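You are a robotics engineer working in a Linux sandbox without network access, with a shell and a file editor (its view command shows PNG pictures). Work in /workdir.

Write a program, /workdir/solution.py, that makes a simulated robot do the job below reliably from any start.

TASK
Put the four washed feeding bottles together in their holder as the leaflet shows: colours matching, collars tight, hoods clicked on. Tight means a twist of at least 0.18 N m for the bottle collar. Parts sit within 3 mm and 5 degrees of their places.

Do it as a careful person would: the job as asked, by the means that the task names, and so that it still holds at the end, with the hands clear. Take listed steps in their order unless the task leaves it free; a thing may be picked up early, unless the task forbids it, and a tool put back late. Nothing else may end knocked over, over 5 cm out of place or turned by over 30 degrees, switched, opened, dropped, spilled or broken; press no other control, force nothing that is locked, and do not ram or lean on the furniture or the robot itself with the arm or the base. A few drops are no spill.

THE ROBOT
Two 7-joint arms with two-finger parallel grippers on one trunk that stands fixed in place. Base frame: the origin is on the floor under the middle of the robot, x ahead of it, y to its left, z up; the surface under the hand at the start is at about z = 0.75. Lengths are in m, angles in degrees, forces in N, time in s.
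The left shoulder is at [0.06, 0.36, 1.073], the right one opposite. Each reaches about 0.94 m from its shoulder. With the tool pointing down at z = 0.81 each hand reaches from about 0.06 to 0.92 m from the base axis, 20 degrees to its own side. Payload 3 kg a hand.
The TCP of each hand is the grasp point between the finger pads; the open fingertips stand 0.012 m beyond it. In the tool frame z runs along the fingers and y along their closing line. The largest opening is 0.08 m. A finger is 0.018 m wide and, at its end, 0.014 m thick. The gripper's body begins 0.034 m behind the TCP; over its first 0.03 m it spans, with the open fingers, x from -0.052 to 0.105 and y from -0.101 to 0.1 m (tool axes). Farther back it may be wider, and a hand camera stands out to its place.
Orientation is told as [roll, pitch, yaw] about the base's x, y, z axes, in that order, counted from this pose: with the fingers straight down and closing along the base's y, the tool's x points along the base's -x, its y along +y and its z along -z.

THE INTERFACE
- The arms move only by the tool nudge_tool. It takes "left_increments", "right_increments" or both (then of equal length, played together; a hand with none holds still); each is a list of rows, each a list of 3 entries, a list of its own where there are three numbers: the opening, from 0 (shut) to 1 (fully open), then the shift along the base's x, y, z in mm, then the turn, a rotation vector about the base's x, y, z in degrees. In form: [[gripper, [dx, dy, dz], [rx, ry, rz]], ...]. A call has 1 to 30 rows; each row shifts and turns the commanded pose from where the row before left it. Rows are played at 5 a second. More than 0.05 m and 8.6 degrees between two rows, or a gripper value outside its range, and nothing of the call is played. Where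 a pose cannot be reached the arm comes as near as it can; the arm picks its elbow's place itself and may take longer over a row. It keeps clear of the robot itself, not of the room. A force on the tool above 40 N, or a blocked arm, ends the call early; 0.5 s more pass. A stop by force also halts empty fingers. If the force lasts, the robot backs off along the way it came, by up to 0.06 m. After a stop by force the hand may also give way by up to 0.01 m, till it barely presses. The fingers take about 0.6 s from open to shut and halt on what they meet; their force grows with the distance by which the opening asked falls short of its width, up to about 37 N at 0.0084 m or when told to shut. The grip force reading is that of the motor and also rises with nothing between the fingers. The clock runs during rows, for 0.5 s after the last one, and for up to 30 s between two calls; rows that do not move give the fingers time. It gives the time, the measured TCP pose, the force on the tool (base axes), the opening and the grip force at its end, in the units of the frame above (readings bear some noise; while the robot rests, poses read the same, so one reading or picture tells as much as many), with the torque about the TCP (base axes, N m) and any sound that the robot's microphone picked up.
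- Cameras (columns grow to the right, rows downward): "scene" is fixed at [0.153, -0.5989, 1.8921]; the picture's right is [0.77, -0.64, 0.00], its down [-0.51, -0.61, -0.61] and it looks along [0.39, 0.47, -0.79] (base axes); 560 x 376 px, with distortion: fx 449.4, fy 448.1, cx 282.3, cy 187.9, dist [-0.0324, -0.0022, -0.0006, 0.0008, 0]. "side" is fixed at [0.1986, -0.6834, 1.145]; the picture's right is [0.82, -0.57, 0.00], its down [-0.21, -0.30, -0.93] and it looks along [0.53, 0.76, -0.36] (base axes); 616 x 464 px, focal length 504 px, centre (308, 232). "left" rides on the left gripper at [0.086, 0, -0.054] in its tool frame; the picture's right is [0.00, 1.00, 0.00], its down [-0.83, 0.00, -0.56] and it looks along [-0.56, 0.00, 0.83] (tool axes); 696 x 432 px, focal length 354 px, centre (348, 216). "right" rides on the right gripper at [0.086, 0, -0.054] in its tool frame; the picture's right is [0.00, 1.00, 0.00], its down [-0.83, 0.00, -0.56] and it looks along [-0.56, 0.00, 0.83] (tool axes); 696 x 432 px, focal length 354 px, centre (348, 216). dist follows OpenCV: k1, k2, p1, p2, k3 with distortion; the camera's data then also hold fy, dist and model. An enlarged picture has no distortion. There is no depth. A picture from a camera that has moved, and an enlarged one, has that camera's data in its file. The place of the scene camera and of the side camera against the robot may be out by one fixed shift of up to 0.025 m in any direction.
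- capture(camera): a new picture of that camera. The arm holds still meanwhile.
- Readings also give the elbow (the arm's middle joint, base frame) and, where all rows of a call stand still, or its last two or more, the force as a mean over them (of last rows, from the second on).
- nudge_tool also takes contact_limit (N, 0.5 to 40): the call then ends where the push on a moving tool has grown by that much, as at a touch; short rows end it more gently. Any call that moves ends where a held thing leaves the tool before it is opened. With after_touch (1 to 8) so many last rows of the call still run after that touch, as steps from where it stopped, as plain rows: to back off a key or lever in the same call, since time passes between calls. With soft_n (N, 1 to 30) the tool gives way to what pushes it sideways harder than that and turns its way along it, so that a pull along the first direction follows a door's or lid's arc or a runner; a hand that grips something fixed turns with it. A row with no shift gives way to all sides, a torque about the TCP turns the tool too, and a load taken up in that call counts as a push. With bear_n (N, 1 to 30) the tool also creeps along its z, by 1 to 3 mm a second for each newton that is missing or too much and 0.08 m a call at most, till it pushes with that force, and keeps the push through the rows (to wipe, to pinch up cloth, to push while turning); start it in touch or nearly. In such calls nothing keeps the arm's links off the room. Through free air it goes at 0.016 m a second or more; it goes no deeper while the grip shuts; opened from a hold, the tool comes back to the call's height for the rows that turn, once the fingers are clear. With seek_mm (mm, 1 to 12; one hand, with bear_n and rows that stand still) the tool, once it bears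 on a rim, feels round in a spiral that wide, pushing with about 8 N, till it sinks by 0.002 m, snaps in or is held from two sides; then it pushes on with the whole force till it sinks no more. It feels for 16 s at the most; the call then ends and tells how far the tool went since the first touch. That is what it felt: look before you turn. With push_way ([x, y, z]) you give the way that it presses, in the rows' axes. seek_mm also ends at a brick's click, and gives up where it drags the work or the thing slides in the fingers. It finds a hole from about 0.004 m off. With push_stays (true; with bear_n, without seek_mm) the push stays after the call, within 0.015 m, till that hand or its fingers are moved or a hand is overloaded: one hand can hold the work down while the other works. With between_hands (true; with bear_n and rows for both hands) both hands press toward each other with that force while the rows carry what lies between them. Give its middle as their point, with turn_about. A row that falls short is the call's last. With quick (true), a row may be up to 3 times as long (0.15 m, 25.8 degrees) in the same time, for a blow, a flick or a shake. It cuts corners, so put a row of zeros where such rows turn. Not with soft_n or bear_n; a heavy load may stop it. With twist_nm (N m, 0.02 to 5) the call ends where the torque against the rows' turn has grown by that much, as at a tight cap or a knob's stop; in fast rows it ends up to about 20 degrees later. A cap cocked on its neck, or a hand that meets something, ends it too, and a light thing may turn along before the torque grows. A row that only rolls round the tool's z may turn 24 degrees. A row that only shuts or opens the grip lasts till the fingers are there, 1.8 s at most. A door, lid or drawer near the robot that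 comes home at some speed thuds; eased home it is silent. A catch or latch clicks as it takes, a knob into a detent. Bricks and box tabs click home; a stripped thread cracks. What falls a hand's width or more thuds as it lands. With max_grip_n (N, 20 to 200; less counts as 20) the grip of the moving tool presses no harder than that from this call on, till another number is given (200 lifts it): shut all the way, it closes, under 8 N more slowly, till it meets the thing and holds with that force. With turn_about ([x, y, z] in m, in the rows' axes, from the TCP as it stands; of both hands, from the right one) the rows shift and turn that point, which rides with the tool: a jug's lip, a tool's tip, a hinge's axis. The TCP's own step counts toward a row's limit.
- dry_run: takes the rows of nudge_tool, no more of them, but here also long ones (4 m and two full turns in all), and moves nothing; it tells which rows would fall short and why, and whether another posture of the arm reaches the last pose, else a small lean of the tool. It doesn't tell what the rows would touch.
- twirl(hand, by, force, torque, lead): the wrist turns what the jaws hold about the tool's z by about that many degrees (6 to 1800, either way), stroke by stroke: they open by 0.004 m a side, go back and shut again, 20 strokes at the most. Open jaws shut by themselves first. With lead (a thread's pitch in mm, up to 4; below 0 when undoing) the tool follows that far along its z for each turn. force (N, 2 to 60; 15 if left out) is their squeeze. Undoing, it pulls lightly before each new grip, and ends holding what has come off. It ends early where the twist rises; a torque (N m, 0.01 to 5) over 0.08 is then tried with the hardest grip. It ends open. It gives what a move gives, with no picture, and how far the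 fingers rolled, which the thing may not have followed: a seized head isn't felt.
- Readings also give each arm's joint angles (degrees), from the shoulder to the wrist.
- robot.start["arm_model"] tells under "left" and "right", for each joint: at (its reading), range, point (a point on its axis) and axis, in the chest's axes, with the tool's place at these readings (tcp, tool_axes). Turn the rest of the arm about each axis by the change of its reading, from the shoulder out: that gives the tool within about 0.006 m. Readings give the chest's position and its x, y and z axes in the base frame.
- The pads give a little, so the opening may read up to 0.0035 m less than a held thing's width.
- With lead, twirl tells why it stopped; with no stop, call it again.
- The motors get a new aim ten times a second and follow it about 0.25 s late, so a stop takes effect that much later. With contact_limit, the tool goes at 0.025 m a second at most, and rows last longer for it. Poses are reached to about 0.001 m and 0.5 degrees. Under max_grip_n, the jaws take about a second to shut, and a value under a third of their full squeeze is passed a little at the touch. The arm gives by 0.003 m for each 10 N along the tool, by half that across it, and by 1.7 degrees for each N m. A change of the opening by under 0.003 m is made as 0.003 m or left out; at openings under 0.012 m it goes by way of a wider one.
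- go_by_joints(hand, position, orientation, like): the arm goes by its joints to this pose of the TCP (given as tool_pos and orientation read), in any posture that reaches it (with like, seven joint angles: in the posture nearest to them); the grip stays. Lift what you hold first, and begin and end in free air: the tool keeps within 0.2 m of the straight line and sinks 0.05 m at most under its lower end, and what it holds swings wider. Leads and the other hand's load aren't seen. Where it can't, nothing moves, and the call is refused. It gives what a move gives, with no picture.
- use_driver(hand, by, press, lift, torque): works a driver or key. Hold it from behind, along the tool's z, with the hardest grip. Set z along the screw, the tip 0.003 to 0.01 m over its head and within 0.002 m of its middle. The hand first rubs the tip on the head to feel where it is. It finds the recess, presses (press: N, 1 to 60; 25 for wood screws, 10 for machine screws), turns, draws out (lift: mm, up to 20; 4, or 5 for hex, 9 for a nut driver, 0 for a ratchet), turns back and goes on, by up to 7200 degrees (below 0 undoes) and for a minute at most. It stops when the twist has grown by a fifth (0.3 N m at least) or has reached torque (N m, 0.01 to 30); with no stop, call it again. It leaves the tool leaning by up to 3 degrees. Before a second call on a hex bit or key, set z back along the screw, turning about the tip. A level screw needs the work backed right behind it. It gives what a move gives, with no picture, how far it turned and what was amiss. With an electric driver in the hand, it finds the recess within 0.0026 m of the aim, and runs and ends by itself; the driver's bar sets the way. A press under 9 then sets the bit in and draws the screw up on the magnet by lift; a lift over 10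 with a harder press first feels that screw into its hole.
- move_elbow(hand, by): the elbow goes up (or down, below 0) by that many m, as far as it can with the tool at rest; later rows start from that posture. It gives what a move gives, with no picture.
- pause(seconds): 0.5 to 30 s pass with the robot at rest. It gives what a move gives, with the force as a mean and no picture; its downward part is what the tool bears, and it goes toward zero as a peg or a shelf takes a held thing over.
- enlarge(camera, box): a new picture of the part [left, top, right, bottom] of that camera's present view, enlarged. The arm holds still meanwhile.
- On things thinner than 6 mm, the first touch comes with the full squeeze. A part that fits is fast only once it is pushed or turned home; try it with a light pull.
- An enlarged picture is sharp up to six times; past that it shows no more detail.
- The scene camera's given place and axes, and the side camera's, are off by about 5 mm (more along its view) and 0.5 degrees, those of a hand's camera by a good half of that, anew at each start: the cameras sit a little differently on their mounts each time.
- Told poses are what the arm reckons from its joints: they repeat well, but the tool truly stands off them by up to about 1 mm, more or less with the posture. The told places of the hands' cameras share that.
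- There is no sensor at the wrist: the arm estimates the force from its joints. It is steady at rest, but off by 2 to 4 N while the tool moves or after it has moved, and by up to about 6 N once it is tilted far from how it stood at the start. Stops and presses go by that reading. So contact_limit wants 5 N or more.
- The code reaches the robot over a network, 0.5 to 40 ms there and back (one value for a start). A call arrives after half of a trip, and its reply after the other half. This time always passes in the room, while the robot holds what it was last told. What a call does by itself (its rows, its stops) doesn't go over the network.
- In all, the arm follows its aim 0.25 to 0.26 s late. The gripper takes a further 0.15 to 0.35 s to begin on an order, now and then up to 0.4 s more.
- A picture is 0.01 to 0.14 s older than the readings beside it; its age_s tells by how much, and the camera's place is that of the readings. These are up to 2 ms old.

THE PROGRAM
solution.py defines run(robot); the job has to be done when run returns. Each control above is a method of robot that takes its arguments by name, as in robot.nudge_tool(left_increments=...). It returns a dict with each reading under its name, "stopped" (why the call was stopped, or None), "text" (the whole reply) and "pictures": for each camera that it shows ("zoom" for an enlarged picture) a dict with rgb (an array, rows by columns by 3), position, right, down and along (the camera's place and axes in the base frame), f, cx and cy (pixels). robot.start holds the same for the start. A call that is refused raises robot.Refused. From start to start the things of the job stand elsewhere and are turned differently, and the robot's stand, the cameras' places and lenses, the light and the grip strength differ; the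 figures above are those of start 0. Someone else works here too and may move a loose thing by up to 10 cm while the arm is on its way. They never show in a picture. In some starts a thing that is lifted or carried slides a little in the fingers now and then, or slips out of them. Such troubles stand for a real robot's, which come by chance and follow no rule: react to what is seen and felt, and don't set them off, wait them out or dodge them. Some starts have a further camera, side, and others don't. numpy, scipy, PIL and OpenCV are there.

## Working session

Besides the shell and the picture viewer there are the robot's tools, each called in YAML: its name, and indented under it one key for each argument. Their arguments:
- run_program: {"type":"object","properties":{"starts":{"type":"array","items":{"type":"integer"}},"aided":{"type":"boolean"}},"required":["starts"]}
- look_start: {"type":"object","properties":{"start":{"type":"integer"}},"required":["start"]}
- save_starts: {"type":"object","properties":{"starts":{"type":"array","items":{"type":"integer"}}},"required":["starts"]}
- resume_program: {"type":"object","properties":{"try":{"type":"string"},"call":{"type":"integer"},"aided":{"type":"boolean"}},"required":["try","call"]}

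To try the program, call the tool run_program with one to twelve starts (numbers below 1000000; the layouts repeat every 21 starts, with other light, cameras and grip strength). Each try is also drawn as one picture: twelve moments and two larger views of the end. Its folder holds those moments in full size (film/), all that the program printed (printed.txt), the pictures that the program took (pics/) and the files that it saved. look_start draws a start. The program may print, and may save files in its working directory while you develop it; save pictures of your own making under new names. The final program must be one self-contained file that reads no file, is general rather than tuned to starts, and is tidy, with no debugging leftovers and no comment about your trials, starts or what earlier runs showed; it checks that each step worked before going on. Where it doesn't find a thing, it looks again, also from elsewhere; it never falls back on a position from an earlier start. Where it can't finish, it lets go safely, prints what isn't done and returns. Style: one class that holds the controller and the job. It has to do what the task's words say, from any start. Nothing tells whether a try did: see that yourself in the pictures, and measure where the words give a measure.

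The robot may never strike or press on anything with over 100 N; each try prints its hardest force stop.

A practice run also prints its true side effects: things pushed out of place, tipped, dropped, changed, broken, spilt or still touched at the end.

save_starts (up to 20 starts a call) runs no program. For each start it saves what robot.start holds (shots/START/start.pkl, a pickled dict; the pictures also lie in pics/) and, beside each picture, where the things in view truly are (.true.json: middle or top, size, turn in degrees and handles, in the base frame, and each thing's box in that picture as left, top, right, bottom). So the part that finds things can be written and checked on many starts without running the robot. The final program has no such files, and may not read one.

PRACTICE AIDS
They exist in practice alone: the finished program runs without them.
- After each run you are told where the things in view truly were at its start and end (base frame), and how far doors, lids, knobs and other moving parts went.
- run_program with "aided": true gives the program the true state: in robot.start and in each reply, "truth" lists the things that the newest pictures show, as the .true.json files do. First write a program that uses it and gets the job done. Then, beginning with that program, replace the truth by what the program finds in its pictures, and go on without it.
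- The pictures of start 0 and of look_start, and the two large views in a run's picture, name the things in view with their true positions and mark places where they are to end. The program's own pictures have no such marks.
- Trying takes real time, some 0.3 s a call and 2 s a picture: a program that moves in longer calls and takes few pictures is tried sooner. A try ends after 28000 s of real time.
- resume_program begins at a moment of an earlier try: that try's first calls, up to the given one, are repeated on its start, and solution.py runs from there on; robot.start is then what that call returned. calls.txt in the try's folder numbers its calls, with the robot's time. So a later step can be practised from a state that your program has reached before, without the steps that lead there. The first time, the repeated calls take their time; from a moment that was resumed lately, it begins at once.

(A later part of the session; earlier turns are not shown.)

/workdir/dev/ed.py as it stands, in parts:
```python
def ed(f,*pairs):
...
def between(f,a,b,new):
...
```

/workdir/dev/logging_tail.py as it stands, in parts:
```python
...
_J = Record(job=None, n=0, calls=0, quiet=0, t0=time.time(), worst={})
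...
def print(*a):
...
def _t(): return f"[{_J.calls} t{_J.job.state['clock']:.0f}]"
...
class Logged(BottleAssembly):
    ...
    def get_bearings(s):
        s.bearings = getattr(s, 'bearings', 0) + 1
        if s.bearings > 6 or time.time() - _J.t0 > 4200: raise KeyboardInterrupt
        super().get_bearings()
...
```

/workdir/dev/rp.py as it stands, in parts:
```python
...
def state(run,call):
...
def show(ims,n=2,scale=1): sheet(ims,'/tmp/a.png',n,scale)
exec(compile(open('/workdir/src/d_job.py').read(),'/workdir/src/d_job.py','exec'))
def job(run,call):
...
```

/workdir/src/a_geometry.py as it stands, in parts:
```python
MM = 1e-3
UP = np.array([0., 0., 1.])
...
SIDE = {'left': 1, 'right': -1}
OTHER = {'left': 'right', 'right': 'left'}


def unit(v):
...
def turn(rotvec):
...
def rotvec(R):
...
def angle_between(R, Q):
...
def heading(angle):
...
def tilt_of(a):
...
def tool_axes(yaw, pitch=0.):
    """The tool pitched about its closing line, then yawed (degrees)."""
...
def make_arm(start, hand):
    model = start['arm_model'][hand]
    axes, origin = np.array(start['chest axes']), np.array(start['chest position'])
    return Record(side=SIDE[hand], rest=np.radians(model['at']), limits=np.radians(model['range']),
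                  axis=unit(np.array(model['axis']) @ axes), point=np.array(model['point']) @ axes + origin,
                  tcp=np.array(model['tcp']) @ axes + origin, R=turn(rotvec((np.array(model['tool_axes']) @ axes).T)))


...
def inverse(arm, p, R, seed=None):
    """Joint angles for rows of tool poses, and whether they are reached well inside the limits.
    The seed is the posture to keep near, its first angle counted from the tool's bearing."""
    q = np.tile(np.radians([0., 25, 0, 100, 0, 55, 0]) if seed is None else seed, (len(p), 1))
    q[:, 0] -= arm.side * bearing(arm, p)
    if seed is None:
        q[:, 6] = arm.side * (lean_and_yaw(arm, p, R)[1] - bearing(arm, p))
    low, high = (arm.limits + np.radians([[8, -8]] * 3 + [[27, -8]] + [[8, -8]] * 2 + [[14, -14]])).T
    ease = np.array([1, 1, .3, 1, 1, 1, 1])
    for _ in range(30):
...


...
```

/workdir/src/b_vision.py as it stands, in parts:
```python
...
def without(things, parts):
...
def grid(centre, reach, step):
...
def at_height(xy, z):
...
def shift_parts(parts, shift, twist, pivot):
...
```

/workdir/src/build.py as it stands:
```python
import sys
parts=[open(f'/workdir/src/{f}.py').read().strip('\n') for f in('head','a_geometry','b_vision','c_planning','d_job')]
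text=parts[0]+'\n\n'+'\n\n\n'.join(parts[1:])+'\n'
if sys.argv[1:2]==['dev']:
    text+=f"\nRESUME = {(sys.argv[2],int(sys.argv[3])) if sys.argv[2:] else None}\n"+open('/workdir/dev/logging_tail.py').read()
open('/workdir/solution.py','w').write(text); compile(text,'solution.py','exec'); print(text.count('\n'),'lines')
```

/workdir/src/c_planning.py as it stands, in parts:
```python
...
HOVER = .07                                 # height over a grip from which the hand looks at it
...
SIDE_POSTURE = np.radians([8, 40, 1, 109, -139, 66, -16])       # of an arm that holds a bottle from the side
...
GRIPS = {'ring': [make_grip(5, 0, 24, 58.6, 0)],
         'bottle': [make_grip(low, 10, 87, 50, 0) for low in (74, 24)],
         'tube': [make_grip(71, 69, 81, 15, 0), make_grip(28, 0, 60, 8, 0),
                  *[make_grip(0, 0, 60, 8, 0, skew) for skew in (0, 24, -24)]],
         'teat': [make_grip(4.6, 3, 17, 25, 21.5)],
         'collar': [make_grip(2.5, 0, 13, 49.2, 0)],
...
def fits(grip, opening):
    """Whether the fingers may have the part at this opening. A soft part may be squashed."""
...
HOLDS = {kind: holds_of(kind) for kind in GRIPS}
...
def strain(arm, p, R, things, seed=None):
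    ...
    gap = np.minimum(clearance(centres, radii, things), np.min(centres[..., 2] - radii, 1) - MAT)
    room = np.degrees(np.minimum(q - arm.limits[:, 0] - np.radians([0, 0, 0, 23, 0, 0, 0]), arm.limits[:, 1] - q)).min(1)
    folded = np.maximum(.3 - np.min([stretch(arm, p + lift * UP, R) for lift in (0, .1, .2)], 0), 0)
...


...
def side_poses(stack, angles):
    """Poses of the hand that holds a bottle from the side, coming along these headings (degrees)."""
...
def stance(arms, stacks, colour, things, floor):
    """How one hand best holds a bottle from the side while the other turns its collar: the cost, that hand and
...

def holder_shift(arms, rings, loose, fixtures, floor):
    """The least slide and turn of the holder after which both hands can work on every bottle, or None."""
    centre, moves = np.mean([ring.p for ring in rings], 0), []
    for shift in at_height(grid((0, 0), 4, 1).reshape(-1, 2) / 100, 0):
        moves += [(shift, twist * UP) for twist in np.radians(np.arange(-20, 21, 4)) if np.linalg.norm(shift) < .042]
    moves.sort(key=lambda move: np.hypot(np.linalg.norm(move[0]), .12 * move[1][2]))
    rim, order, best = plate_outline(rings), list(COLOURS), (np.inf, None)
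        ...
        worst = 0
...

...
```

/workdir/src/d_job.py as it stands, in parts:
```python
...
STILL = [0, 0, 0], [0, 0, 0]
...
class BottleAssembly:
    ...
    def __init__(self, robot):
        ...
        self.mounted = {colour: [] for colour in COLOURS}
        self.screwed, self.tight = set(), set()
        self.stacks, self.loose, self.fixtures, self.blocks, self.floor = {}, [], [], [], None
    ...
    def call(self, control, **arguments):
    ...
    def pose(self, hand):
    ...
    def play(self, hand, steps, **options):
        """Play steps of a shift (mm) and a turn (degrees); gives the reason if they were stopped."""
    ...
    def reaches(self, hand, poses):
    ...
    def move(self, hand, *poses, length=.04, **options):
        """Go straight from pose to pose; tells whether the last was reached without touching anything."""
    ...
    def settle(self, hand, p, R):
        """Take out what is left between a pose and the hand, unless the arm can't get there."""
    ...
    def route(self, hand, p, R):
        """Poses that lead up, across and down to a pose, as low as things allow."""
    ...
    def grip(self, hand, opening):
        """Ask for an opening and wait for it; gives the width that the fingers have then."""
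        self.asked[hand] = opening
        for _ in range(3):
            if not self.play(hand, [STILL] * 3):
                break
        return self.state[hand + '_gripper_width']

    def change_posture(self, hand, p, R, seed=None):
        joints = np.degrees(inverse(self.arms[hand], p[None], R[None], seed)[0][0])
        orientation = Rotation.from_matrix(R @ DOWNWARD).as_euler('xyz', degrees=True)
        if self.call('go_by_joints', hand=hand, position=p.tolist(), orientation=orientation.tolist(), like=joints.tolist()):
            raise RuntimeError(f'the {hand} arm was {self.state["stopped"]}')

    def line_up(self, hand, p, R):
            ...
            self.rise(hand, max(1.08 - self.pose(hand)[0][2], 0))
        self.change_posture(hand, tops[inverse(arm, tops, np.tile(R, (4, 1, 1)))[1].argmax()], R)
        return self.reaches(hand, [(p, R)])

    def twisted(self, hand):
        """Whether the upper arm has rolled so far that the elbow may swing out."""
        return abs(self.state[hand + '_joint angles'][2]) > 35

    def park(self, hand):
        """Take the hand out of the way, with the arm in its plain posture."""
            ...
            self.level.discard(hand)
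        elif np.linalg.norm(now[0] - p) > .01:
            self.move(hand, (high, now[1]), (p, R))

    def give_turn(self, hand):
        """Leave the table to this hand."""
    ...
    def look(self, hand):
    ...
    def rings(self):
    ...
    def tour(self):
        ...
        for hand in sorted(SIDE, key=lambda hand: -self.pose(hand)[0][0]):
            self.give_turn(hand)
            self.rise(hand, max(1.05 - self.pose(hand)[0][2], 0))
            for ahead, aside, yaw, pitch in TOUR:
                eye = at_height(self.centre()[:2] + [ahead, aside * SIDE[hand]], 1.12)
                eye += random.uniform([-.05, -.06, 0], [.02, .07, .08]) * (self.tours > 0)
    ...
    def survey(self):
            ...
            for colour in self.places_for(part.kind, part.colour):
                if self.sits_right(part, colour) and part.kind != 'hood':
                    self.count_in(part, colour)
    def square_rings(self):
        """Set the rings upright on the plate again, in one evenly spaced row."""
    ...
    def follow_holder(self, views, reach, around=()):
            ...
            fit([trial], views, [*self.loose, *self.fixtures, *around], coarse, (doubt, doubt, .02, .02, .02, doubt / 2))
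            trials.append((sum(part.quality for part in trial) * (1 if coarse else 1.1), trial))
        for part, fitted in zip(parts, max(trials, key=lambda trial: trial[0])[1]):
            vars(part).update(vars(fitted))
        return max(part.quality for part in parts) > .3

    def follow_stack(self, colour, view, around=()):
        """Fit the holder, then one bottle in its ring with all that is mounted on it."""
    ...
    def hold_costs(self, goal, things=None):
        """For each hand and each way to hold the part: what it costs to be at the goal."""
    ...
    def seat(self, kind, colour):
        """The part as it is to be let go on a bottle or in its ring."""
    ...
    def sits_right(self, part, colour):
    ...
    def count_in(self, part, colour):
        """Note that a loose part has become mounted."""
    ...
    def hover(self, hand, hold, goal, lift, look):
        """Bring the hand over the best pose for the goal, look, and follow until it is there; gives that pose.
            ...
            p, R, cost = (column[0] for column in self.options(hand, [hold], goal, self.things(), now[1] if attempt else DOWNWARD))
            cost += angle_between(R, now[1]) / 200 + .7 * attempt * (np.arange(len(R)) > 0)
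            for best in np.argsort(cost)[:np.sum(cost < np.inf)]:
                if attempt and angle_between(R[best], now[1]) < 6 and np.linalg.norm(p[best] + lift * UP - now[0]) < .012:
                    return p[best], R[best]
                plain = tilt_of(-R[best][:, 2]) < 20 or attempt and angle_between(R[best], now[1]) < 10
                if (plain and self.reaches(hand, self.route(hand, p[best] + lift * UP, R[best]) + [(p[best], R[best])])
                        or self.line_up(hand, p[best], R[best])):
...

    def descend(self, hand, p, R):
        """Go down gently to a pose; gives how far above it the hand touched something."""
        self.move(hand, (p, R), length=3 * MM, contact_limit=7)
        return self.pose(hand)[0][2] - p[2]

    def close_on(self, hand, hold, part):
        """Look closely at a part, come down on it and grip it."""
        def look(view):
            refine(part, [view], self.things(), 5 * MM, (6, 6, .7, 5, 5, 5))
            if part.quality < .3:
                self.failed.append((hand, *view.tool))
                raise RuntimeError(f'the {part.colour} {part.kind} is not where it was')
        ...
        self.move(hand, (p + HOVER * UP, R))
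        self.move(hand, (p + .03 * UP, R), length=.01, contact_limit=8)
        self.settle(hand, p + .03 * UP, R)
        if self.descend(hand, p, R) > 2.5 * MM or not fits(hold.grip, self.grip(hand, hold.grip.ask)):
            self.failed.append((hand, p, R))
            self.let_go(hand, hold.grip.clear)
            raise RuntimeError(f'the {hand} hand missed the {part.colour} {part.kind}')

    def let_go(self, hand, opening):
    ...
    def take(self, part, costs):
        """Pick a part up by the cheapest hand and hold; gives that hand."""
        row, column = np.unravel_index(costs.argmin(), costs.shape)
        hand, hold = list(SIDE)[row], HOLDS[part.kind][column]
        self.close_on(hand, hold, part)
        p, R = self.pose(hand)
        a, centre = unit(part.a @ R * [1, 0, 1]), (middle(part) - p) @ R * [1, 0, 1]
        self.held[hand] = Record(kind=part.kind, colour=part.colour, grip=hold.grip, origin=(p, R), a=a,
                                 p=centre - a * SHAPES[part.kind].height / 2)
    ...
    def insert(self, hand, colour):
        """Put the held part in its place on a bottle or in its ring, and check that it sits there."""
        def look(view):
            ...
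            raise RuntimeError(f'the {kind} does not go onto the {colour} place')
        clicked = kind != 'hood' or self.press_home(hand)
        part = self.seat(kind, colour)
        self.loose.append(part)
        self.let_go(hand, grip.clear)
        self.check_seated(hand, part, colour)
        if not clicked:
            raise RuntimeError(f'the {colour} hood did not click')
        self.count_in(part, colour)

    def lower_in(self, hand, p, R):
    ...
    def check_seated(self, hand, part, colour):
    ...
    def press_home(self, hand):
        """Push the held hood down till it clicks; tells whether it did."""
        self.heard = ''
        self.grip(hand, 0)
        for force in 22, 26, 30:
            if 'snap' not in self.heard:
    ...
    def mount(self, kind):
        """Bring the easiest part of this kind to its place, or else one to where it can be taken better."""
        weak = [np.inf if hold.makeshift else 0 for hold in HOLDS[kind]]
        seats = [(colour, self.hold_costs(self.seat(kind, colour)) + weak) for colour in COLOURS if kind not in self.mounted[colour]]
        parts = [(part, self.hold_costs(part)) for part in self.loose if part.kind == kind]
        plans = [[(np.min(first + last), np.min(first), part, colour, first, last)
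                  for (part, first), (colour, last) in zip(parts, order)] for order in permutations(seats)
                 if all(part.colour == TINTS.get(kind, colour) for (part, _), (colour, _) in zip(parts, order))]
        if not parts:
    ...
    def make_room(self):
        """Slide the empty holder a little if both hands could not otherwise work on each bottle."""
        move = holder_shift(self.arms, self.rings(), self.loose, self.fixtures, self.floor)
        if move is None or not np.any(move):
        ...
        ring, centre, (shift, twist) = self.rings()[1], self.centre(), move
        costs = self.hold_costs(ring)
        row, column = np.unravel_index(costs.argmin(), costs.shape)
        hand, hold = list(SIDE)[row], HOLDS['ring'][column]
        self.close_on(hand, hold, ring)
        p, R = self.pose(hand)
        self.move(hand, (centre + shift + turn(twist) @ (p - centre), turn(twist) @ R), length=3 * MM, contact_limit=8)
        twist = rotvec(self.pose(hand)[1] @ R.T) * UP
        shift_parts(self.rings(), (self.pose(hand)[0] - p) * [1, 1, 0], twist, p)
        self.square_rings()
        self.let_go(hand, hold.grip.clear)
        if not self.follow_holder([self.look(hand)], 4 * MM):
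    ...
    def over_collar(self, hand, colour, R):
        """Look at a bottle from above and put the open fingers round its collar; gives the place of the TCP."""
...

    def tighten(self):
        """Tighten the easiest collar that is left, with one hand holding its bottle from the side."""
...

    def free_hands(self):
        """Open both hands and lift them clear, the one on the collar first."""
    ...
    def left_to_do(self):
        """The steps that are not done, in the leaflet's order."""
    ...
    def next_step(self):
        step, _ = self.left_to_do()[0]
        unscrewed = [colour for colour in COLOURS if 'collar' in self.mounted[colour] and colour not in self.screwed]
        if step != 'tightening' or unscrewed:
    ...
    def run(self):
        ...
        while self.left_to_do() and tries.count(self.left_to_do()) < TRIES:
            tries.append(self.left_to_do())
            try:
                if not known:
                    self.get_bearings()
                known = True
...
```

View /tmp/a.png

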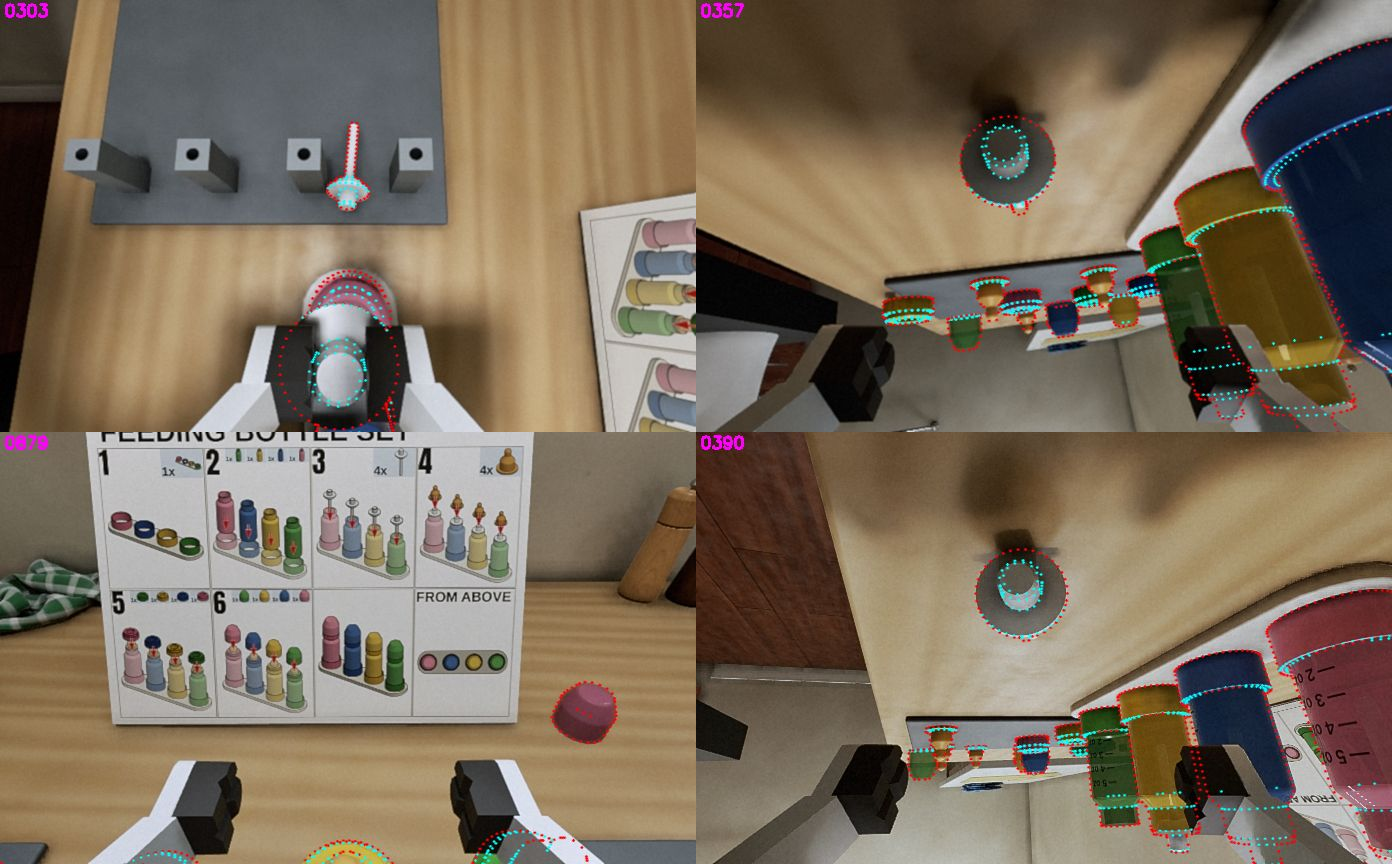

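```bash
cd /workdir; cp -r src /tmp/src_before_035; cat > /tmp/e.py <<'E'
exec(open('/workdir/dev/ed.py').read())
G,P,J='/workdir/src/a_geometry.py','/workdir/src/c_planning.py','/workdir/src/d_job.py'
ed(G,"limits=np.radians(model['range']),\n","limits=np.radians(model['range']), bend=BENDS[0],\n",
 "OTHER = {'left': 'right', 'right': 'left'}\n","OTHER = {'left': 'right', 'right': 'left'}\nBENDS = 27, 14                              # degrees that an elbow keeps from straight: as a rule, and if need be\n",
 "[[27, -8]]","[[arm.bend, -8]]")
ed(P,"np.radians([0, 0, 0, 23, 0, 0, 0])","np.radians(arm.bend - 4) * np.eye(7)[3]",
'''def holder_shift(arms, rings, loose, fixtures, floor):
    """The least slide and turn of the holder after which both hands can work on every bottle, or None."""
    centre, moves = np.mean([ring.p for ring in rings], 0), []
    for shift in at_height(grid((0, 0), 4, 1).reshape(-1, 2) / 100, 0):
        moves += [(shift, twist * UP) for twist in np.radians(np.arange(-20, 21, 4)) if np.linalg.norm(shift) < .042]
''','''def holder_shift(arms, rings, loose, fixtures, floor, slid):
    """The least slide and turn of the holder after which both hands can work on every bottle, or None.
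    Together with the slide and turn that it has had, they leave it near its place."""
    centre = np.mean([ring.p for ring in rings], 0)
    moves = [(shift, twist * UP) for shift in at_height(grid((0, 0), 4, 1).reshape(-1, 2) / 100, 0)
             for twist in np.radians(np.arange(-20, 21, 4))
             if np.linalg.norm(shift + slid[0]) < .042 and abs(twist + slid[1, 2]) < np.radians(21)]
''')
ed(J,"self.screwed, self.tight = set(), set()","self.screwed, self.tight, self.clicked = set(), set(), set()\n        self.slid = np.zeros((2, 3))        # how far the hands have slid and turned the holder",
'''            if not self.play(hand, [STILL] * 3):
                break
        return self.state[hand + '_gripper_width']
''','''            if not self.play(hand, [STILL] * 3) and self.state[hand + '_gripper_width'] > opening - 1.5 * MM:
                break
        return self.state[hand + '_gripper_width']
''',
'''        self.asked[hand] = opening
        for _ in range(3):''','''        self.asked[hand] = opening
        for _ in range(4):''',
'''    def change_posture(self, hand, p, R, seed=None):
''','''    def change_posture(self, hand, p, R, seed=None):
        """Go by the joints to a pose; tells whether the arm found a way there."""
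''',
'''        if self.call('go_by_joints', hand=hand, position=p.tolist(), orientation=orientation.tolist(), like=joints.tolist()):
            raise RuntimeError(f'the {hand} arm was {self.state["stopped"]}')
''','''        with suppress(self.robot.Refused):
            if self.call('go_by_joints', hand=hand, position=p.tolist(), orientation=orientation.tolist(), like=joints.tolist()):
                raise RuntimeError(f'the {hand} arm was {self.state["stopped"]}')
            return True
''',
'''        self.change_posture(hand, tops[inverse(arm, tops, np.tile(R, (4, 1, 1)))[1].argmax()], R)
        return self.reaches(hand, [(p, R)])

    def twisted(self, hand):
        """Whether the upper arm has rolled so far that the elbow may swing out."""
        return abs(self.state[hand + '_joint angles'][2]) > 35
''','''        top = tops[inverse(arm, tops, np.tile(R, (4, 1, 1)))[1].argmax()]
        if not self.change_posture(hand, top, R):
            self.park(hand)
            if not self.change_posture(hand, top, R):
                return False
        return self.reaches(hand, [(p, R)])

    def twisted(self, hand, angle=35):
        """Whether the upper arm has rolled so far that the elbow may swing out."""
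        return abs(self.state[hand + '_joint angles'][2]) > angle
''',
'''        elif np.linalg.norm(now[0] - p) > .01:
            self.move(hand, (high, now[1]), (p, R))
''','''        if np.linalg.norm(self.pose(hand)[0] - p) > .01:
            self.move(hand, (high, now[1]), (p, R))
        if self.twisted(hand, 8):
            self.change_posture(hand, p, R)
''',
'''            trials.append((sum(part.quality for part in trial) * (1 if coarse else 1.1), trial))
        for part, fitted in zip(parts, max(trials, key=lambda trial: trial[0])[1]):
            vars(part).update(vars(fitted))
        return max(part.quality for part in parts) > .3
''','''            trials.append(trial)
        stayed, moved = (sum(part.quality for part in trial) for trial in trials)
        for part, fitted in zip(parts, trials[int(moved > 1.1 * stayed + .2)]):
            vars(part).update(vars(fitted))
        return max(part.quality for part in parts) > .17
''',
'''                if self.sits_right(part, colour) and part.kind != 'hood':''','''                if self.sits_right(part, colour) and (part.kind != 'hood' or colour in self.clicked):''',
'''            cost += angle_between(R, now[1]) / 200 + .7 * attempt * (np.arange(len(R)) > 0)
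            for best in np.argsort(cost)[:np.sum(cost < np.inf)]:
                if attempt and angle_between(R[best], now[1]) < 6 and np.linalg.norm(p[best] + lift * UP - now[0]) < .012:
                    return p[best], R[best]
                plain = tilt_of(-R[best][:, 2]) < 20 or attempt and angle_between(R[best], now[1]) < 10
''','''            turned, shifted = angle_between(R, now[1]), np.linalg.norm(p + lift * UP - now[0], axis=1)
            if attempt and turned[0] < 4 and shifted[0] < 3 * MM:
                return p[0], R[0]
            cost += turned / 200 + .7 * attempt * (np.arange(len(R)) > 0)
            for best in np.argsort(cost)[:np.sum(cost < np.inf)]:
                if attempt and turned[best] < 6 and shifted[best] < .012:
                    return p[best], R[best]
                plain = tilt_of(-R[best][:, 2]) < 20 or attempt and turned[best] < 10
''',
'''    def descend(self, hand, p, R):
        """Go down gently to a pose; gives how far above it the hand touched something."""
        self.move(hand, (p, R), length=3 * MM, contact_limit=7)
        return self.pose(hand)[0][2] - p[2]
''','''    def descend(self, hand, p, R, length=3 * MM):
        """Go down gently to a pose; gives how far above it the hand touched something.
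        The force reading may jump by itself, so a touch counts once it comes again at the same height."""
        above = np.inf
        for _ in range(3):
            reached = self.move(hand, (p, R), length=length, contact_limit=7)
            before, above = above, self.pose(hand)[0][2] - p[2]
            if reached or not 2.5 * MM < above < before - 2 * MM:
                break
        return above
''',
"            if part.quality < .3:\n                self.failed","            if part.quality < (.17 if part.kind == 'tube' else .3):\n                self.failed",
'''        self.move(hand, (p + .03 * UP, R), length=.01, contact_limit=8)
        self.settle(hand, p + .03 * UP, R)
        if self.descend(hand, p, R) > 2.5 * MM or not fits(hold.grip, self.grip(hand, hold.grip.ask)):
            self.failed.append((hand, p, R))
            self.let_go(hand, hold.grip.clear)
            raise RuntimeError(f'the {hand} hand missed the {part.colour} {part.kind}')
''','''        if self.descend(hand, p + .03 * UP, R, .01) < 4 * MM:
            self.settle(hand, p + .03 * UP, R)
            if self.descend(hand, p, R) < 2.5 * MM and fits(hold.grip, self.grip(hand, hold.grip.ask)):
                return hand, hold
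        self.failed.append((hand, p, R))
        self.let_go(hand, hold.grip.clear)
        raise RuntimeError(f'the {hand} hand missed the {part.colour} {part.kind}')
''',
'''    def close_on(self, hand, hold, part):
        """Look closely at a part, come down on it and grip it."""
''','''    def close_on(self, part, costs):
        """Look closely at a part, come down on it and grip it by the cheapest hand and hold; gives those."""
''',
'''        self.give_turn(hand)
        self.asked[hand] = .08
        p, R = self.hover(hand, hold, part, HOVER, look)
''','''        row, column = np.unravel_index(costs.argmin(), costs.shape)
        hand, hold = list(SIDE)[row], HOLDS[part.kind][column]
        self.give_turn(hand)
        self.asked[hand] = .08
        p, R = self.hover(hand, hold, part, HOVER, look)
''',
'''        """Pick a part up by the cheapest hand and hold; gives that hand."""
        row, column = np.unravel_index(costs.argmin(), costs.shape)
        hand, hold = list(SIDE)[row], HOLDS[part.kind][column]
        self.close_on(hand, hold, part)
''','''        """Pick a part up; gives the hand that holds it."""
        hand, hold = self.close_on(part, costs)
''',
'''        """Put the held part in its place on a bottle or in its ring, and check that it sits there."""''','''        """Put the held part in its place on a bottle or in its ring."""''',
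'''        clicked = kind != 'hood' or self.press_home(hand)
        part = self.seat(kind, colour)
        self.loose.append(part)
        self.let_go(hand, grip.clear)
        self.check_seated(hand, part, colour)
        if not clicked:
            raise RuntimeError(f'the {colour} hood did not click')
        self.count_in(part, colour)
''','''        self.leave(hand, grip, self.seat(kind, colour), colour)

    def leave(self, hand, grip, part, colour):
        """Let go of a part in its place, a hood once it is pressed home, and check that it sits there."""
        self.loose = without(self.loose, [part]) + [part]
        if part.kind == 'hood' and self.press_home(hand):
            self.clicked.add(colour)
        self.let_go(hand, grip.clear)
        self.check_seated(hand, part, colour)
        if part.kind == 'hood' and colour not in self.clicked:
            raise RuntimeError(f'the {colour} hood did not click')
        self.count_in(part, colour)
''',
'''        self.descend(hand, p, R)
        for feeling in {}, {'seek_mm': 3}:
            if 3 * MM < self.pose(hand)[0][2] - p[2] < .025 and hold.kind != 'tube':
''','''        above = self.descend(hand, p, R)
        if hold.kind == 'tube':             # its stem is in the bottle by then, and its cone guides it home
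            return above < .015
        for feeling in {}, {'seek_mm': 3}:
            if 3 * MM < self.pose(hand)[0][2] - p[2] < .025:
''',
'''        self.heard = ''
        self.grip(hand, 0)
''','''        self.grip(hand, 0)
''',
'''        step, _ = self.left_to_do()[0]
''','''        step, self.heard = self.left_to_do()[0][0], ''
''',
'''        weak = [np.inf if hold.makeshift else 0 for hold in HOLDS[kind]]
''','''        weak = [np.inf if hold.makeshift else 0 for hold in HOLDS[kind]]
        for part in self.loose:             # a hood that is on but not home would lift its bottle, so it is only pressed
            if part.kind == kind == 'hood' and np.linalg.norm(part.p - self.seat(kind, part.colour).p) < .012:
                hand, hold = self.close_on(part, self.hold_costs(part) + weak)
                return self.leave(hand, hold.grip, part, part.colour)
''',
'''        move = holder_shift(self.arms, self.rings(), self.loose, self.fixtures, self.floor)''','''        move = holder_shift(self.arms, self.rings(), self.loose, self.fixtures, self.floor, self.slid)''',
'''        costs = self.hold_costs(ring)
        row, column = np.unravel_index(costs.argmin(), costs.shape)
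        hand, hold = list(SIDE)[row], HOLDS['ring'][column]
        self.close_on(hand, hold, ring)
        p, R = self.pose(hand)
        self.move(hand, (centre + shift + turn(twist) @ (p - centre), turn(twist) @ R), length=3 * MM, contact_limit=8)
        twist = rotvec(self.pose(hand)[1] @ R.T) * UP
        shift_parts(self.rings(), (self.pose(hand)[0] - p) * [1, 1, 0], twist, p)
        self.square_rings()
''','''        hand, hold = self.close_on(ring, self.hold_costs(ring))
        p, R = self.pose(hand)
        for _ in range(3):
            if self.move(hand, (centre + shift + turn(twist) @ (p - centre), turn(twist) @ R), length=3 * MM, contact_limit=12):
                break
        twist = rotvec(self.pose(hand)[1] @ R.T) * UP
        shift_parts(self.rings(), (self.pose(hand)[0] - p) * [1, 1, 0], twist, p)
        self.square_rings()
        self.slid += self.centre() - centre, twist
''')
between(J,"    def tighten(self):","    def free_hands(self):",'''    def hold_still(self, hand, colour, angle):
        """Grip a bottle from the side, with the hand along this heading."""
        p, R = (column[0] for column in side_poses(self.stacks[colour], np.array([angle])))
        behind = p - .06 * R[:, 2] * [1, 1, 0]
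        if hand not in self.level:
            self.park(OTHER[hand])
            self.park(hand)
            self.level.add(hand)
            if not self.change_posture(hand, at_height(behind[:2], 1.07), R, SIDE_POSTURE):
                raise RuntimeError(f'the {hand} arm finds no way to the {colour} bottle')
        self.move(hand, *self.route(hand, behind + .13 * UP, R))
        self.follow_stack(colour, self.look(hand))
        p = side_poses(self.stacks[colour], np.array([angle]))[0][0]
        self.asked[hand] = .066
        self.settle(hand, p + .125 * UP, R)
        if self.descend(hand, p, R, 5 * MM) > 4 * MM or not fits(GRIPS['bottle'][0], self.grip(hand, 0)):
            raise RuntimeError(f'the {hand} hand missed the {colour} bottle')

    def tighten(self):
        """Tighten the easiest collar that is left, with one hand holding its bottle still."""
        stances = {colour: stance(self.arms, self.stacks, colour, self.loose + self.fixtures, self.floor)
                   for colour in COLOURS if colour not in self.tight}
        colour = min(stances, key=lambda colour: stances[colour][0] - 2 * (stances[colour][1] in self.level))
        _, steady, angle = stances[colour]
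        if steady is None:
            raise RuntimeError(f'there is no room to hold the {colour} bottle')
        self.hold_still(steady, colour, angle)
        hand, R = OTHER[steady], tool_axes(angle + 192)
        self.move(hand, (at_height(self.stacks[colour][1].p[:2], 1.06), R))
        p = self.over_collar(hand, colour, R)
        for _ in range(4):
            self.move(hand, (p, R))
            self.grip(hand, 0)
            if self.twist(hand):
                self.tight.add(colour)
            self.grip(hand, GRIPS['collar'][0].clear)
            if colour in self.tight:
                break
        self.free_hands()
        self.park(hand)
        if colour not in self.tight:
            self.screwed.discard(colour)
            raise RuntimeError(f'the {colour} collar did not get tight')

''')
ed(J,'''            tries.append(self.left_to_do())
''','''            tries.append(self.left_to_do())
            for arm in self.arms.values():
                arm.bend = BENDS[tries.count(tries[-1]) > 4]
''')
E
cat dev/ed.py; ./py /tmp/e.py; grep -n "close_on\|def descend\|change_posture" dev/sim.py dev/logging_tail.py
```

```text
def ed(f,*pairs):
    p=f if f.startswith('/') else f'/workdir/src/{f}.py'; s=open(p).read()
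    for a,b in zip(pairs[::2],pairs[1::2]):
        assert s.count(a)==1,(s.count(a),a); s=s.replace(a,b)
    open(p,'w').write(s)
def between(f,a,b,new):
    p=f if f.startswith('/') else f'/workdir/src/{f}.py'; s=open(p).read(); assert s.count(a)==1,(s.count(a),a)
    i=s.index(a); j=s.index(b,i+len(a)) if b else len(s); open(p,'w').write(s[:i]+new+s[j:])
dev/sim.py:85:    def close_on(s,hand,hold,part):
dev/sim.py:87:        s.say(f"| {hand[0].upper()}:{part.colour[:2]}{'' if part.a[2]>.9 else '(%.0f)'%tilt_of(part.a)}{'*' if hold.grip is not GRIPS[part.kind][0] or hold.makeshift else ''}"); super().close_on(hand,hold,part)
dev/logging_tail.py:78:    def close_on(s, hand, hold, part):
dev/logging_tail.py:80:        try: super().close_on(hand, hold, part)
dev/logging_tail.py:94:    def descend(s, hand, p, R):
dev/logging_tail.py:106:    def change_posture(s, hand, *a):
dev/logging_tail.py:107:        was = s.state[hand + '_joint angles']; super().change_posture(hand, *a); print(_t(), '   posture', hand, was, s.state[hand + '_joint angles'])
```

```bash
cd /workdir; cat > /tmp/e.py <<'E'
exec(open('/workdir/dev/ed.py').read())
J='/workdir/src/d_job.py'
ed(J,"        self.leave(hand, grip, self.seat(kind, colour), colour)\n","        self.leave(hand, grip, kind, colour)\n",
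"def leave(self, hand, grip, part, colour):","def leave(self, hand, grip, kind, colour):",
'''        self.loose = without(self.loose, [part]) + [part]
        if part.kind == 'hood' and self.press_home(hand):
            self.clicked.add(colour)
''','''        if kind == 'hood' and self.press_home(hand):
            self.clicked.add(colour)
        part = self.seat(kind, colour)
        self.loose.append(part)
''',
"        if part.kind == 'hood' and colour not in self.clicked:","        if kind == 'hood' and colour not in self.clicked:",
"                return self.leave(hand, hold.grip, part, part.colour)\n","                self.loose = without(self.loose, [part])\n                return self.leave(hand, hold.grip, kind, part.colour)\n")
L='/workdir/dev/logging_tail.py'
ed(L,"    def close_on(s, hand, hold, part):\n","    def close_on(s, part, costs):\n        row, column = np.unravel_index(costs.argmin(), costs.shape); hand, hold = list(SIDE)[row], HOLDS[part.kind][column]\n",
"try: super().close_on(hand, hold, part)","try: return super().close_on(part, costs)",
"    def descend(s, hand, p, R):\n        r = super().descend(hand, p, R); print(","    def descend(s, hand, p, R, *a):\n        r = super().descend(hand, p, R, *a)\n        if a and r < .003: return r\n        print(",
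"super().change_posture(hand, *a); print(_t(), '   posture', hand, was, s.state[hand + '_joint angles'])","r = super().change_posture(hand, *a); print(_t(), '   posture', hand, was, s.state[hand + '_joint angles'] if r else 'REFUSED'); return r",
"s.bearings > 6 or time.time() - _J.t0 > 4200","s.bearings > 9 or time.time() - _J.t0 > 5400")
ed('/workdir/dev/sim.py',"    def close_on(s,hand,hold,part):\n","    def close_on(s,part,costs):\n        row, column = np.unravel_index(costs.argmin(), costs.shape); hand, hold = list(SIDE)[row], HOLDS[part.kind][column]\n","super().close_on(hand,hold,part)","return super().close_on(part,costs)")
E
./py /tmp/e.py; cat dev/sim.py
```

```text
"""offline plan simulator: kinematic robot, perfect vision"""
from rp import *
import time,traceback,rp
RUNS={0:'031_start210',1:'032_start232',2:'031_start212',3:'032_start234',4:'032_start235',5:'032_start236',6:'032_start237',7:'032_start238',8:'032_start239',9:'032_start240',15:'032_start246'}
RUNS.update({L:f'031_start{210+L}' for L in (10,11,12,13,14,16,17,18,19,20)})
class Refused(Exception): pass
def follow(arm,q,p,R):
    q=q[None].copy(); low,high=(arm.limits+np.radians([2,-2])).T; low[3]=np.radians(29)
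    for _ in range(25):
        t,now,places,axes=forward(arm,q); miss=np.c_[p-t,.2*rotvec(R@now.swapaxes(1,2))]
        if np.linalg.norm(miss)<2e-4: break
        J=np.concatenate([np.cross(axes,t[:,None]-places),.2*axes],2)*np.array([1,1,.8,1,1,1,1])[:,None]
        step=np.array([1,1,.8,1,1,1,1])*(J@np.linalg.solve(J.swapaxes(1,2)@J+1e-4*np.eye(6),miss[...,None]))[...,0]
        q=np.clip(q+step/np.maximum(1,np.abs(step).max()/.2),low,high)
    return q[0],np.linalg.norm(miss)
class Fake:
    Refused=Refused
    def __init__(s,start):
        s.start=start; s.arms={h:make_arm(start,h) for h in SIDE}; s.clock=0; s.n=0; s.w={h:.08 for h in SIDE}; s.width={h:0 for h in SIDE}
        s.T={h:(PARK*[1,SIDE[h],1],tool_axes(0)) for h in SIDE}; s.q={h:inverse(s.arms[h],s.T[h][0][None],s.T[h][1][None])[0][0] for h in SIDE}; s.notes={}
        s.start=dict(start,**s.reply())
    def reply(s):
        r=dict(stopped=None,clock=s.clock,text='',heard='snap')
        for h in SIDE: r.update({h+'_tool_pos':s.T[h][0].tolist(),h+'_orientation':Rotation.from_matrix(s.T[h][1]@DOWNWARD).as_euler('xyz',degrees=True).tolist(),h+'_joint angles':np.degrees(s.q[h]).tolist(),h+'_gripper_width':s.w[h],h+'_grasp_force':30})
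        return r
    def note(s,key,v):
        key=(s.job.doing,)+key
        if v<s.notes.get(key,0): s.notes[key]=v
    def watch(s,h):
        j=s.job; p,R=s.T[h]; B=hand_balls(s.w[h],j.held[h]); n=len(hand_balls(0)); C=placed(B,p[None],R[None])[0]; F,r=forearm_balls(s.arms[h],s.q[h][None]); F=F[0]
        for t in j.things():
            g=gap_to(t,C)-B[:,3]; name=t.kind if t.kind!='box' else 'box%.0f'%(t.half[0]*1e3)
            own=t.kind!='box' and np.linalg.norm((middle(t)-p)[:2])<.06 or t.kind=='box' and t.half[2]<.006
            if not own:
                s.note((h,'hand',name),g[:n].min())
                if len(g)>n and j.doing[1]=='far': s.note((h,'held',name),g[n:].min())
            s.note((h,'forearm',name),(gap_to(t,F)-r).min())
        if F[:,0].max()>j.centre()[0]-.22: s.note((h,'forearm','table'),(F[:,2]-r).min()-TABLE)
        o=OTHER[h]; B2=hand_balls(s.w[o]); C2=placed(B2,s.T[o][0][None],s.T[o][1][None])[0]; F2,_=forearm_balls(s.arms[o],s.q[o][None])
        A=np.r_[np.c_[C,B[:,3]],np.c_[F,r]]; A2=np.r_[np.c_[C2,B2[:,3]],np.c_[F2[0],r]]
        s.note((h,'other arm',f'z{p[2]:.1f}',f'z{s.T[o][0][2]:.1f}'),(np.linalg.norm(A[:,None,:3]-A2[:,:3],axis=2)-A[:,3:]-A2[:,3]).min()-.005)
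    def nudge_tool(s,dry=False,**k):
        h=[h for h in SIDE if h+'_increments' in k][0]; rows=k[h+'_increments']; (p,R),q=s.T[h],s.q[h]; worst=0
        assert len(rows)<=30,len(rows)
        for g,d,r in rows:
            if not dry: assert np.linalg.norm(d)<=50 and (np.linalg.norm(r)<=8.6),(d,r)
            p,R=p+np.array(d)*MM,turn(np.radians(r))@R
            moving=np.any(d) or np.any(r)
            if moving: q,miss=follow(s.arms[h],q,p,R); worst=max(worst,miss)
            if not dry:
                s.T[h],s.q[h]=(p,R),q; s.w[h]=max(g*.08,s.width[h] if g*.08<s.width[h] else 0)
                if moving: s.watch(h); s.note((h,'short')+((str(p.round(2)),str(np.degrees(q).round())) if miss>.01 and not any('short' in k and v<0 for k,v in s.notes.items() if k[0]==s.job.doing) else ()),.004-miss)
        if dry: return dict(text='every row is in reach' if worst<.003 else 'short')
        if worst>.003:
            t,now,_,_=forward(s.arms[h],q[None]); s.T[h]=t[0],now[0]
        s.clock+=len(rows)/5+.5; s.n+=1; return s.reply()
    def dry_run(s,**k): return s.nudge_tool(dry=True,**k)
    def go_by_joints(s,hand,position,orientation,like):
        p,R=np.array(position),Rotation.from_euler('xyz',orientation,degrees=True).as_matrix()@DOWNWARD
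        q,miss=follow(s.arms[hand],np.radians(like),p,R); q0=s.q[hand]
        if miss>.003: raise Refused(f'go_by_joints {position}')
        for f in np.linspace(0,1,12):
            s.q[hand]=q0+f*(q-q0); t,now,_,_=forward(s.arms[hand],s.q[hand][None]); s.T[hand]=t[0],now[0]; s.watch(hand)
        s.T[hand]=p,R; s.clock+=4; s.n+=1; s.job.say('J'); return s.reply()
def _refine(part,*a,**k): part.quality=.8
G=BottleAssembly.run.__globals__; G['refine']=_refine
class Sim(BottleAssembly):
    def __init__(s,L):
        robot=Fake(pickle.load(open(f'/workdir/shots/{L}/start.pkl','rb'))); super().__init__(robot); robot.job=s
        S=pickle.load(open(f'/workdir/dev/sv/sv_{RUNS[L]}.pkl','rb'))
        for k in 'stacks','loose','fixtures','blocks','floor': setattr(s,k,S[k])
        s.doing=('start','far'); s.out=[]; s.tours=1
    def say(s,t): s.out.append(t)
    def survey(s): s.tours+=1
    def look(s,h): s.robot.clock+=.7; return Record(tool=s.pose(h),opening=s.robot.w[h])
    def follow_holder(s,*a,**k): return True
    def follow_stack(s,c,*a,**k): k=s.stacks[c]; return k[len(k)>1].p
    def check_held(s,hand,view):
        (p,R),hold=view.tool,s.held[hand]; return make_part(hold.kind,hold.colour,p+R@hold.p,R@hold.a)
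    def check_seated(s,*a): pass
    def twist(s,h): return True
    def hover(s,hand,hold,goal,lift,look):
        s.doing=(s.doing[0],'far'); p,R=super().hover(hand,hold,goal,lift,look); s.doing=(s.doing[0],'near')
        c=s.options(hand,[hold],goal,s.things(),R)[2][0][0]; s.say(f'{tilt_of(-R[:,2]):.0f}°c{c:.1f}'); return p,R
    def close_on(s,part,costs):
        row, column = np.unravel_index(costs.argmin(), costs.shape); hand, hold = list(SIDE)[row], HOLDS[part.kind][column]
        s.robot.width[hand]=hold.grip.width; s.doing=(f'{part.kind}/{part.colour}','far')
        s.say(f"| {hand[0].upper()}:{part.colour[:2]}{'' if part.a[2]>.9 else '(%.0f)'%tilt_of(part.a)}{'*' if hold.grip is not GRIPS[part.kind][0] or hold.makeshift else ''}"); return super().close_on(part,costs)
    def set_down(s,hand,rest): s.say(f'RELAY({rest.p[0]:.2f},{rest.p[1]:.2f})'); super().set_down(hand,rest)
    def insert(s,hand,c): s.say('>'+c[:2]); super().insert(hand,c)
    def run_down(s,c): s.doing=('run_down/'+c,'near'); s.robot.width=dict.fromkeys(SIDE,.05); super().run_down(c)
    def tighten(s):
        s.doing=('tighten%d'%len(s.tight),'near'); s.robot.width=dict.fromkeys(SIDE,.05); was=set(s.tight); 
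        st={c:stance(s.arms,s.stacks,c,s.loose+s.fixtures,s.floor) for c in COLOURS}
        super().tighten(); c=(s.tight-was).pop(); s.say(f'| {c[:2]} by {st[c][1]} c{st[c][0]:.1f}')
    def roll_free(s,part):
        G0=G['rolls']; seen=[]
        def spy(*a):
            for x in G0(*a): seen.append(x); yield x
        G['rolls']=spy; s.doing=('roll','near'); s.robot.width=dict.fromkeys(SIDE,0); D=s.descend; at=[]
        def desc(h,p,R): at.append((p,R)); return D(h,p,R)
        M=s.let_go
        def lg(h,o): at.append(s.pose(h)); return M(h,o)
        s.descend,s.let_go=desc,lg
        try: super().roll_free(part)
        finally: G['rolls']=G0; del s.descend,s.let_go
        r=min(seen,key=lambda x:np.linalg.norm(x[0][-1]-at[-1][0])); s.say(f'ROLL {part.a.round(2)}->{r[2].a.round(2)}'); part.a=r[2].a
    def make_room(s):
        c=s.centre(); r=s.rings()[0].p-s.rings()[3].p; super().make_room(); r2=s.rings()[0].p-s.rings()[3].p
        if np.any(r!=r2): s.say(f'ROOM {((s.centre()-c)/MM).round()[:2]} {np.degrees(np.arctan2(r[0],r[1])-np.arctan2(r2[0],r2[1])):.0f}')
    def next_step(s):
        step=s.left_to_do()[0][0]
        if step!=getattr(s,'step',None): s.step=step; s.say('\n  '+step)
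        try: super().next_step()
        except (RuntimeError,Refused) as e: s.say(f'!!! {e}'); s.errors=getattr(s,'errors',0)+1; assert s.errors<3,'gave up'; raise
G['print']=lambda *a: None
if __name__=='__main__':
    for L in map(int,sys.argv[1:]):
        t=time.process_time(); j=Sim(L)
        try: j.run()
        except Exception as e: j.say(traceback.format_exc() if 'gave up' not in str(e) else 'GAVE UP')
        print(f'L{L} left {len(j.left_to_do())} robot {j.robot.clock:.0f}s calls {j.robot.n} cpu {time.process_time()-t:.0f}',' '.join(j.out))
        print('  NOTES',[(k[0][0],k[0][1],*k[1:],round(v/MM)) for k,v in j.robot.notes.items() if v<-.0015 and 'box1000' not in k],flush=True)
```

```bash
cd /workdir; (./py dev/sim.py 19 9 > /tmp/sim_a.txt 2>&1 &) ; ./py dev/sim.py 20 > /tmp/sim_b.txt 2>&1; sleep 60; cat /tmp/sim_a.txt /tmp/sim_b.txt | cut -c1-700; python3 src/build.py dev
```

```text
L19 left 0 robot 1150s calls 562 cpu 60 
  bottle | L:pi 0°c1.0 >pi 0°c1.0 | L:bl 0°c1.1 >bl 0°c1.1 | L:ye 15°c1.2 >ye 15°c1.6 | R:gr 15°c2.6 >gr 15°c1.2 
  tube | L:wh J 15°c1.7 >pi 15°c1.6 | L:wh(79) J 34°c2.2 >gr 45°c3.7 | L:wh(71) 31°c3.3 >bl 45°c2.6 | L:wh(86) 26°c2.5 >ye 60°c3.9 
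  teat | R:am J 1°c1.4 >ye 0°c1.4 | R:am 1°c1.5 >bl 0°c1.4 | R:am 1°c1.5 >gr 0°c1.4 | R:am 1°c1.5 >pi 0°c1.5 
  collar | R:ye 1°c1.1 >ye 0°c1.1 | R:bl 1°c1.2 >bl 0°c1.2 | R:gr 0°c1.1 >gr 15°c1.2 | R:pi 1°c1.3 >pi 0°c1.2 
  tightening J J J | ye by left c1.8 | bl by left c1.9 | gr by left c2.0 J J | pi by right c2.0 
  hood J | R:ye 1°c1.0 >ye 0°c1.1 | R:bl 1°c1.0 >bl 0°c1.1 | R:gr 4°c1.1 >gr 15°c1.3 | R:pi 30°c2.0 >pi 30°c1.6
  NOTES []
L20 left 0 robot 1213s calls 598 cpu 61 | L:bl 0°c2.2 ROOM [-20. -10.] 8 
  bottle | L:pi 0°c1.1 >pi 0°c1.0 | L:bl 0°c1.1 >bl 0°c1.0 | L:gr 0°c1.0 >gr 0°c1.2 | L:ye 30°c2.3 >ye 30°c3.2 
  tube | L:wh(79) J 34°c2.2 >bl 45°c2.7 | L:wh(71) 30°c2.3 >pi 45°c2.7 | L:wh(77) 51°c4.6 >ye 30°c2.4 | L:wh(86) 56°c6.0 >gr 30°c2.6 
  teat | L:am 9°c1.5 >pi 15°c1.6 | R:am J 12°c1.5 >gr 15°c1.7 | R:am 15°c1.7 >ye 15°c1.7 | R:am 21°c1.8 >bl 30°c2.6 
  collar | R:gr 15°c1.2 >gr 15°c1.2 | R:ye 14°c1.2 >ye 15°c1.3 | L:pi J 14°c1.6 >pi 15°c1.2 | R:bl J 30°c1.7 >bl 30°c2.4 
  tightening J J J | bl by right c1.8 | ye by right c1.8 | pi by right c2.2 J J | gr by left c2.0 
  hood J | R:gr 13°c1.2 >gr 15°c1.2 | R:ye 15°c1.2 >ye 15°c1.3 | R:bl 19°c1.3 >bl 30°c2.5 | R:pi* 45°c3.1 RELAY(0.58,0.15) 45°c2.9 | L:pi J 0°c1.1 >pi 0°c1.0
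  NOTES [('ring/blue', 'near', 'left', 'hand', 'ring', -2)]
2018 lines
```

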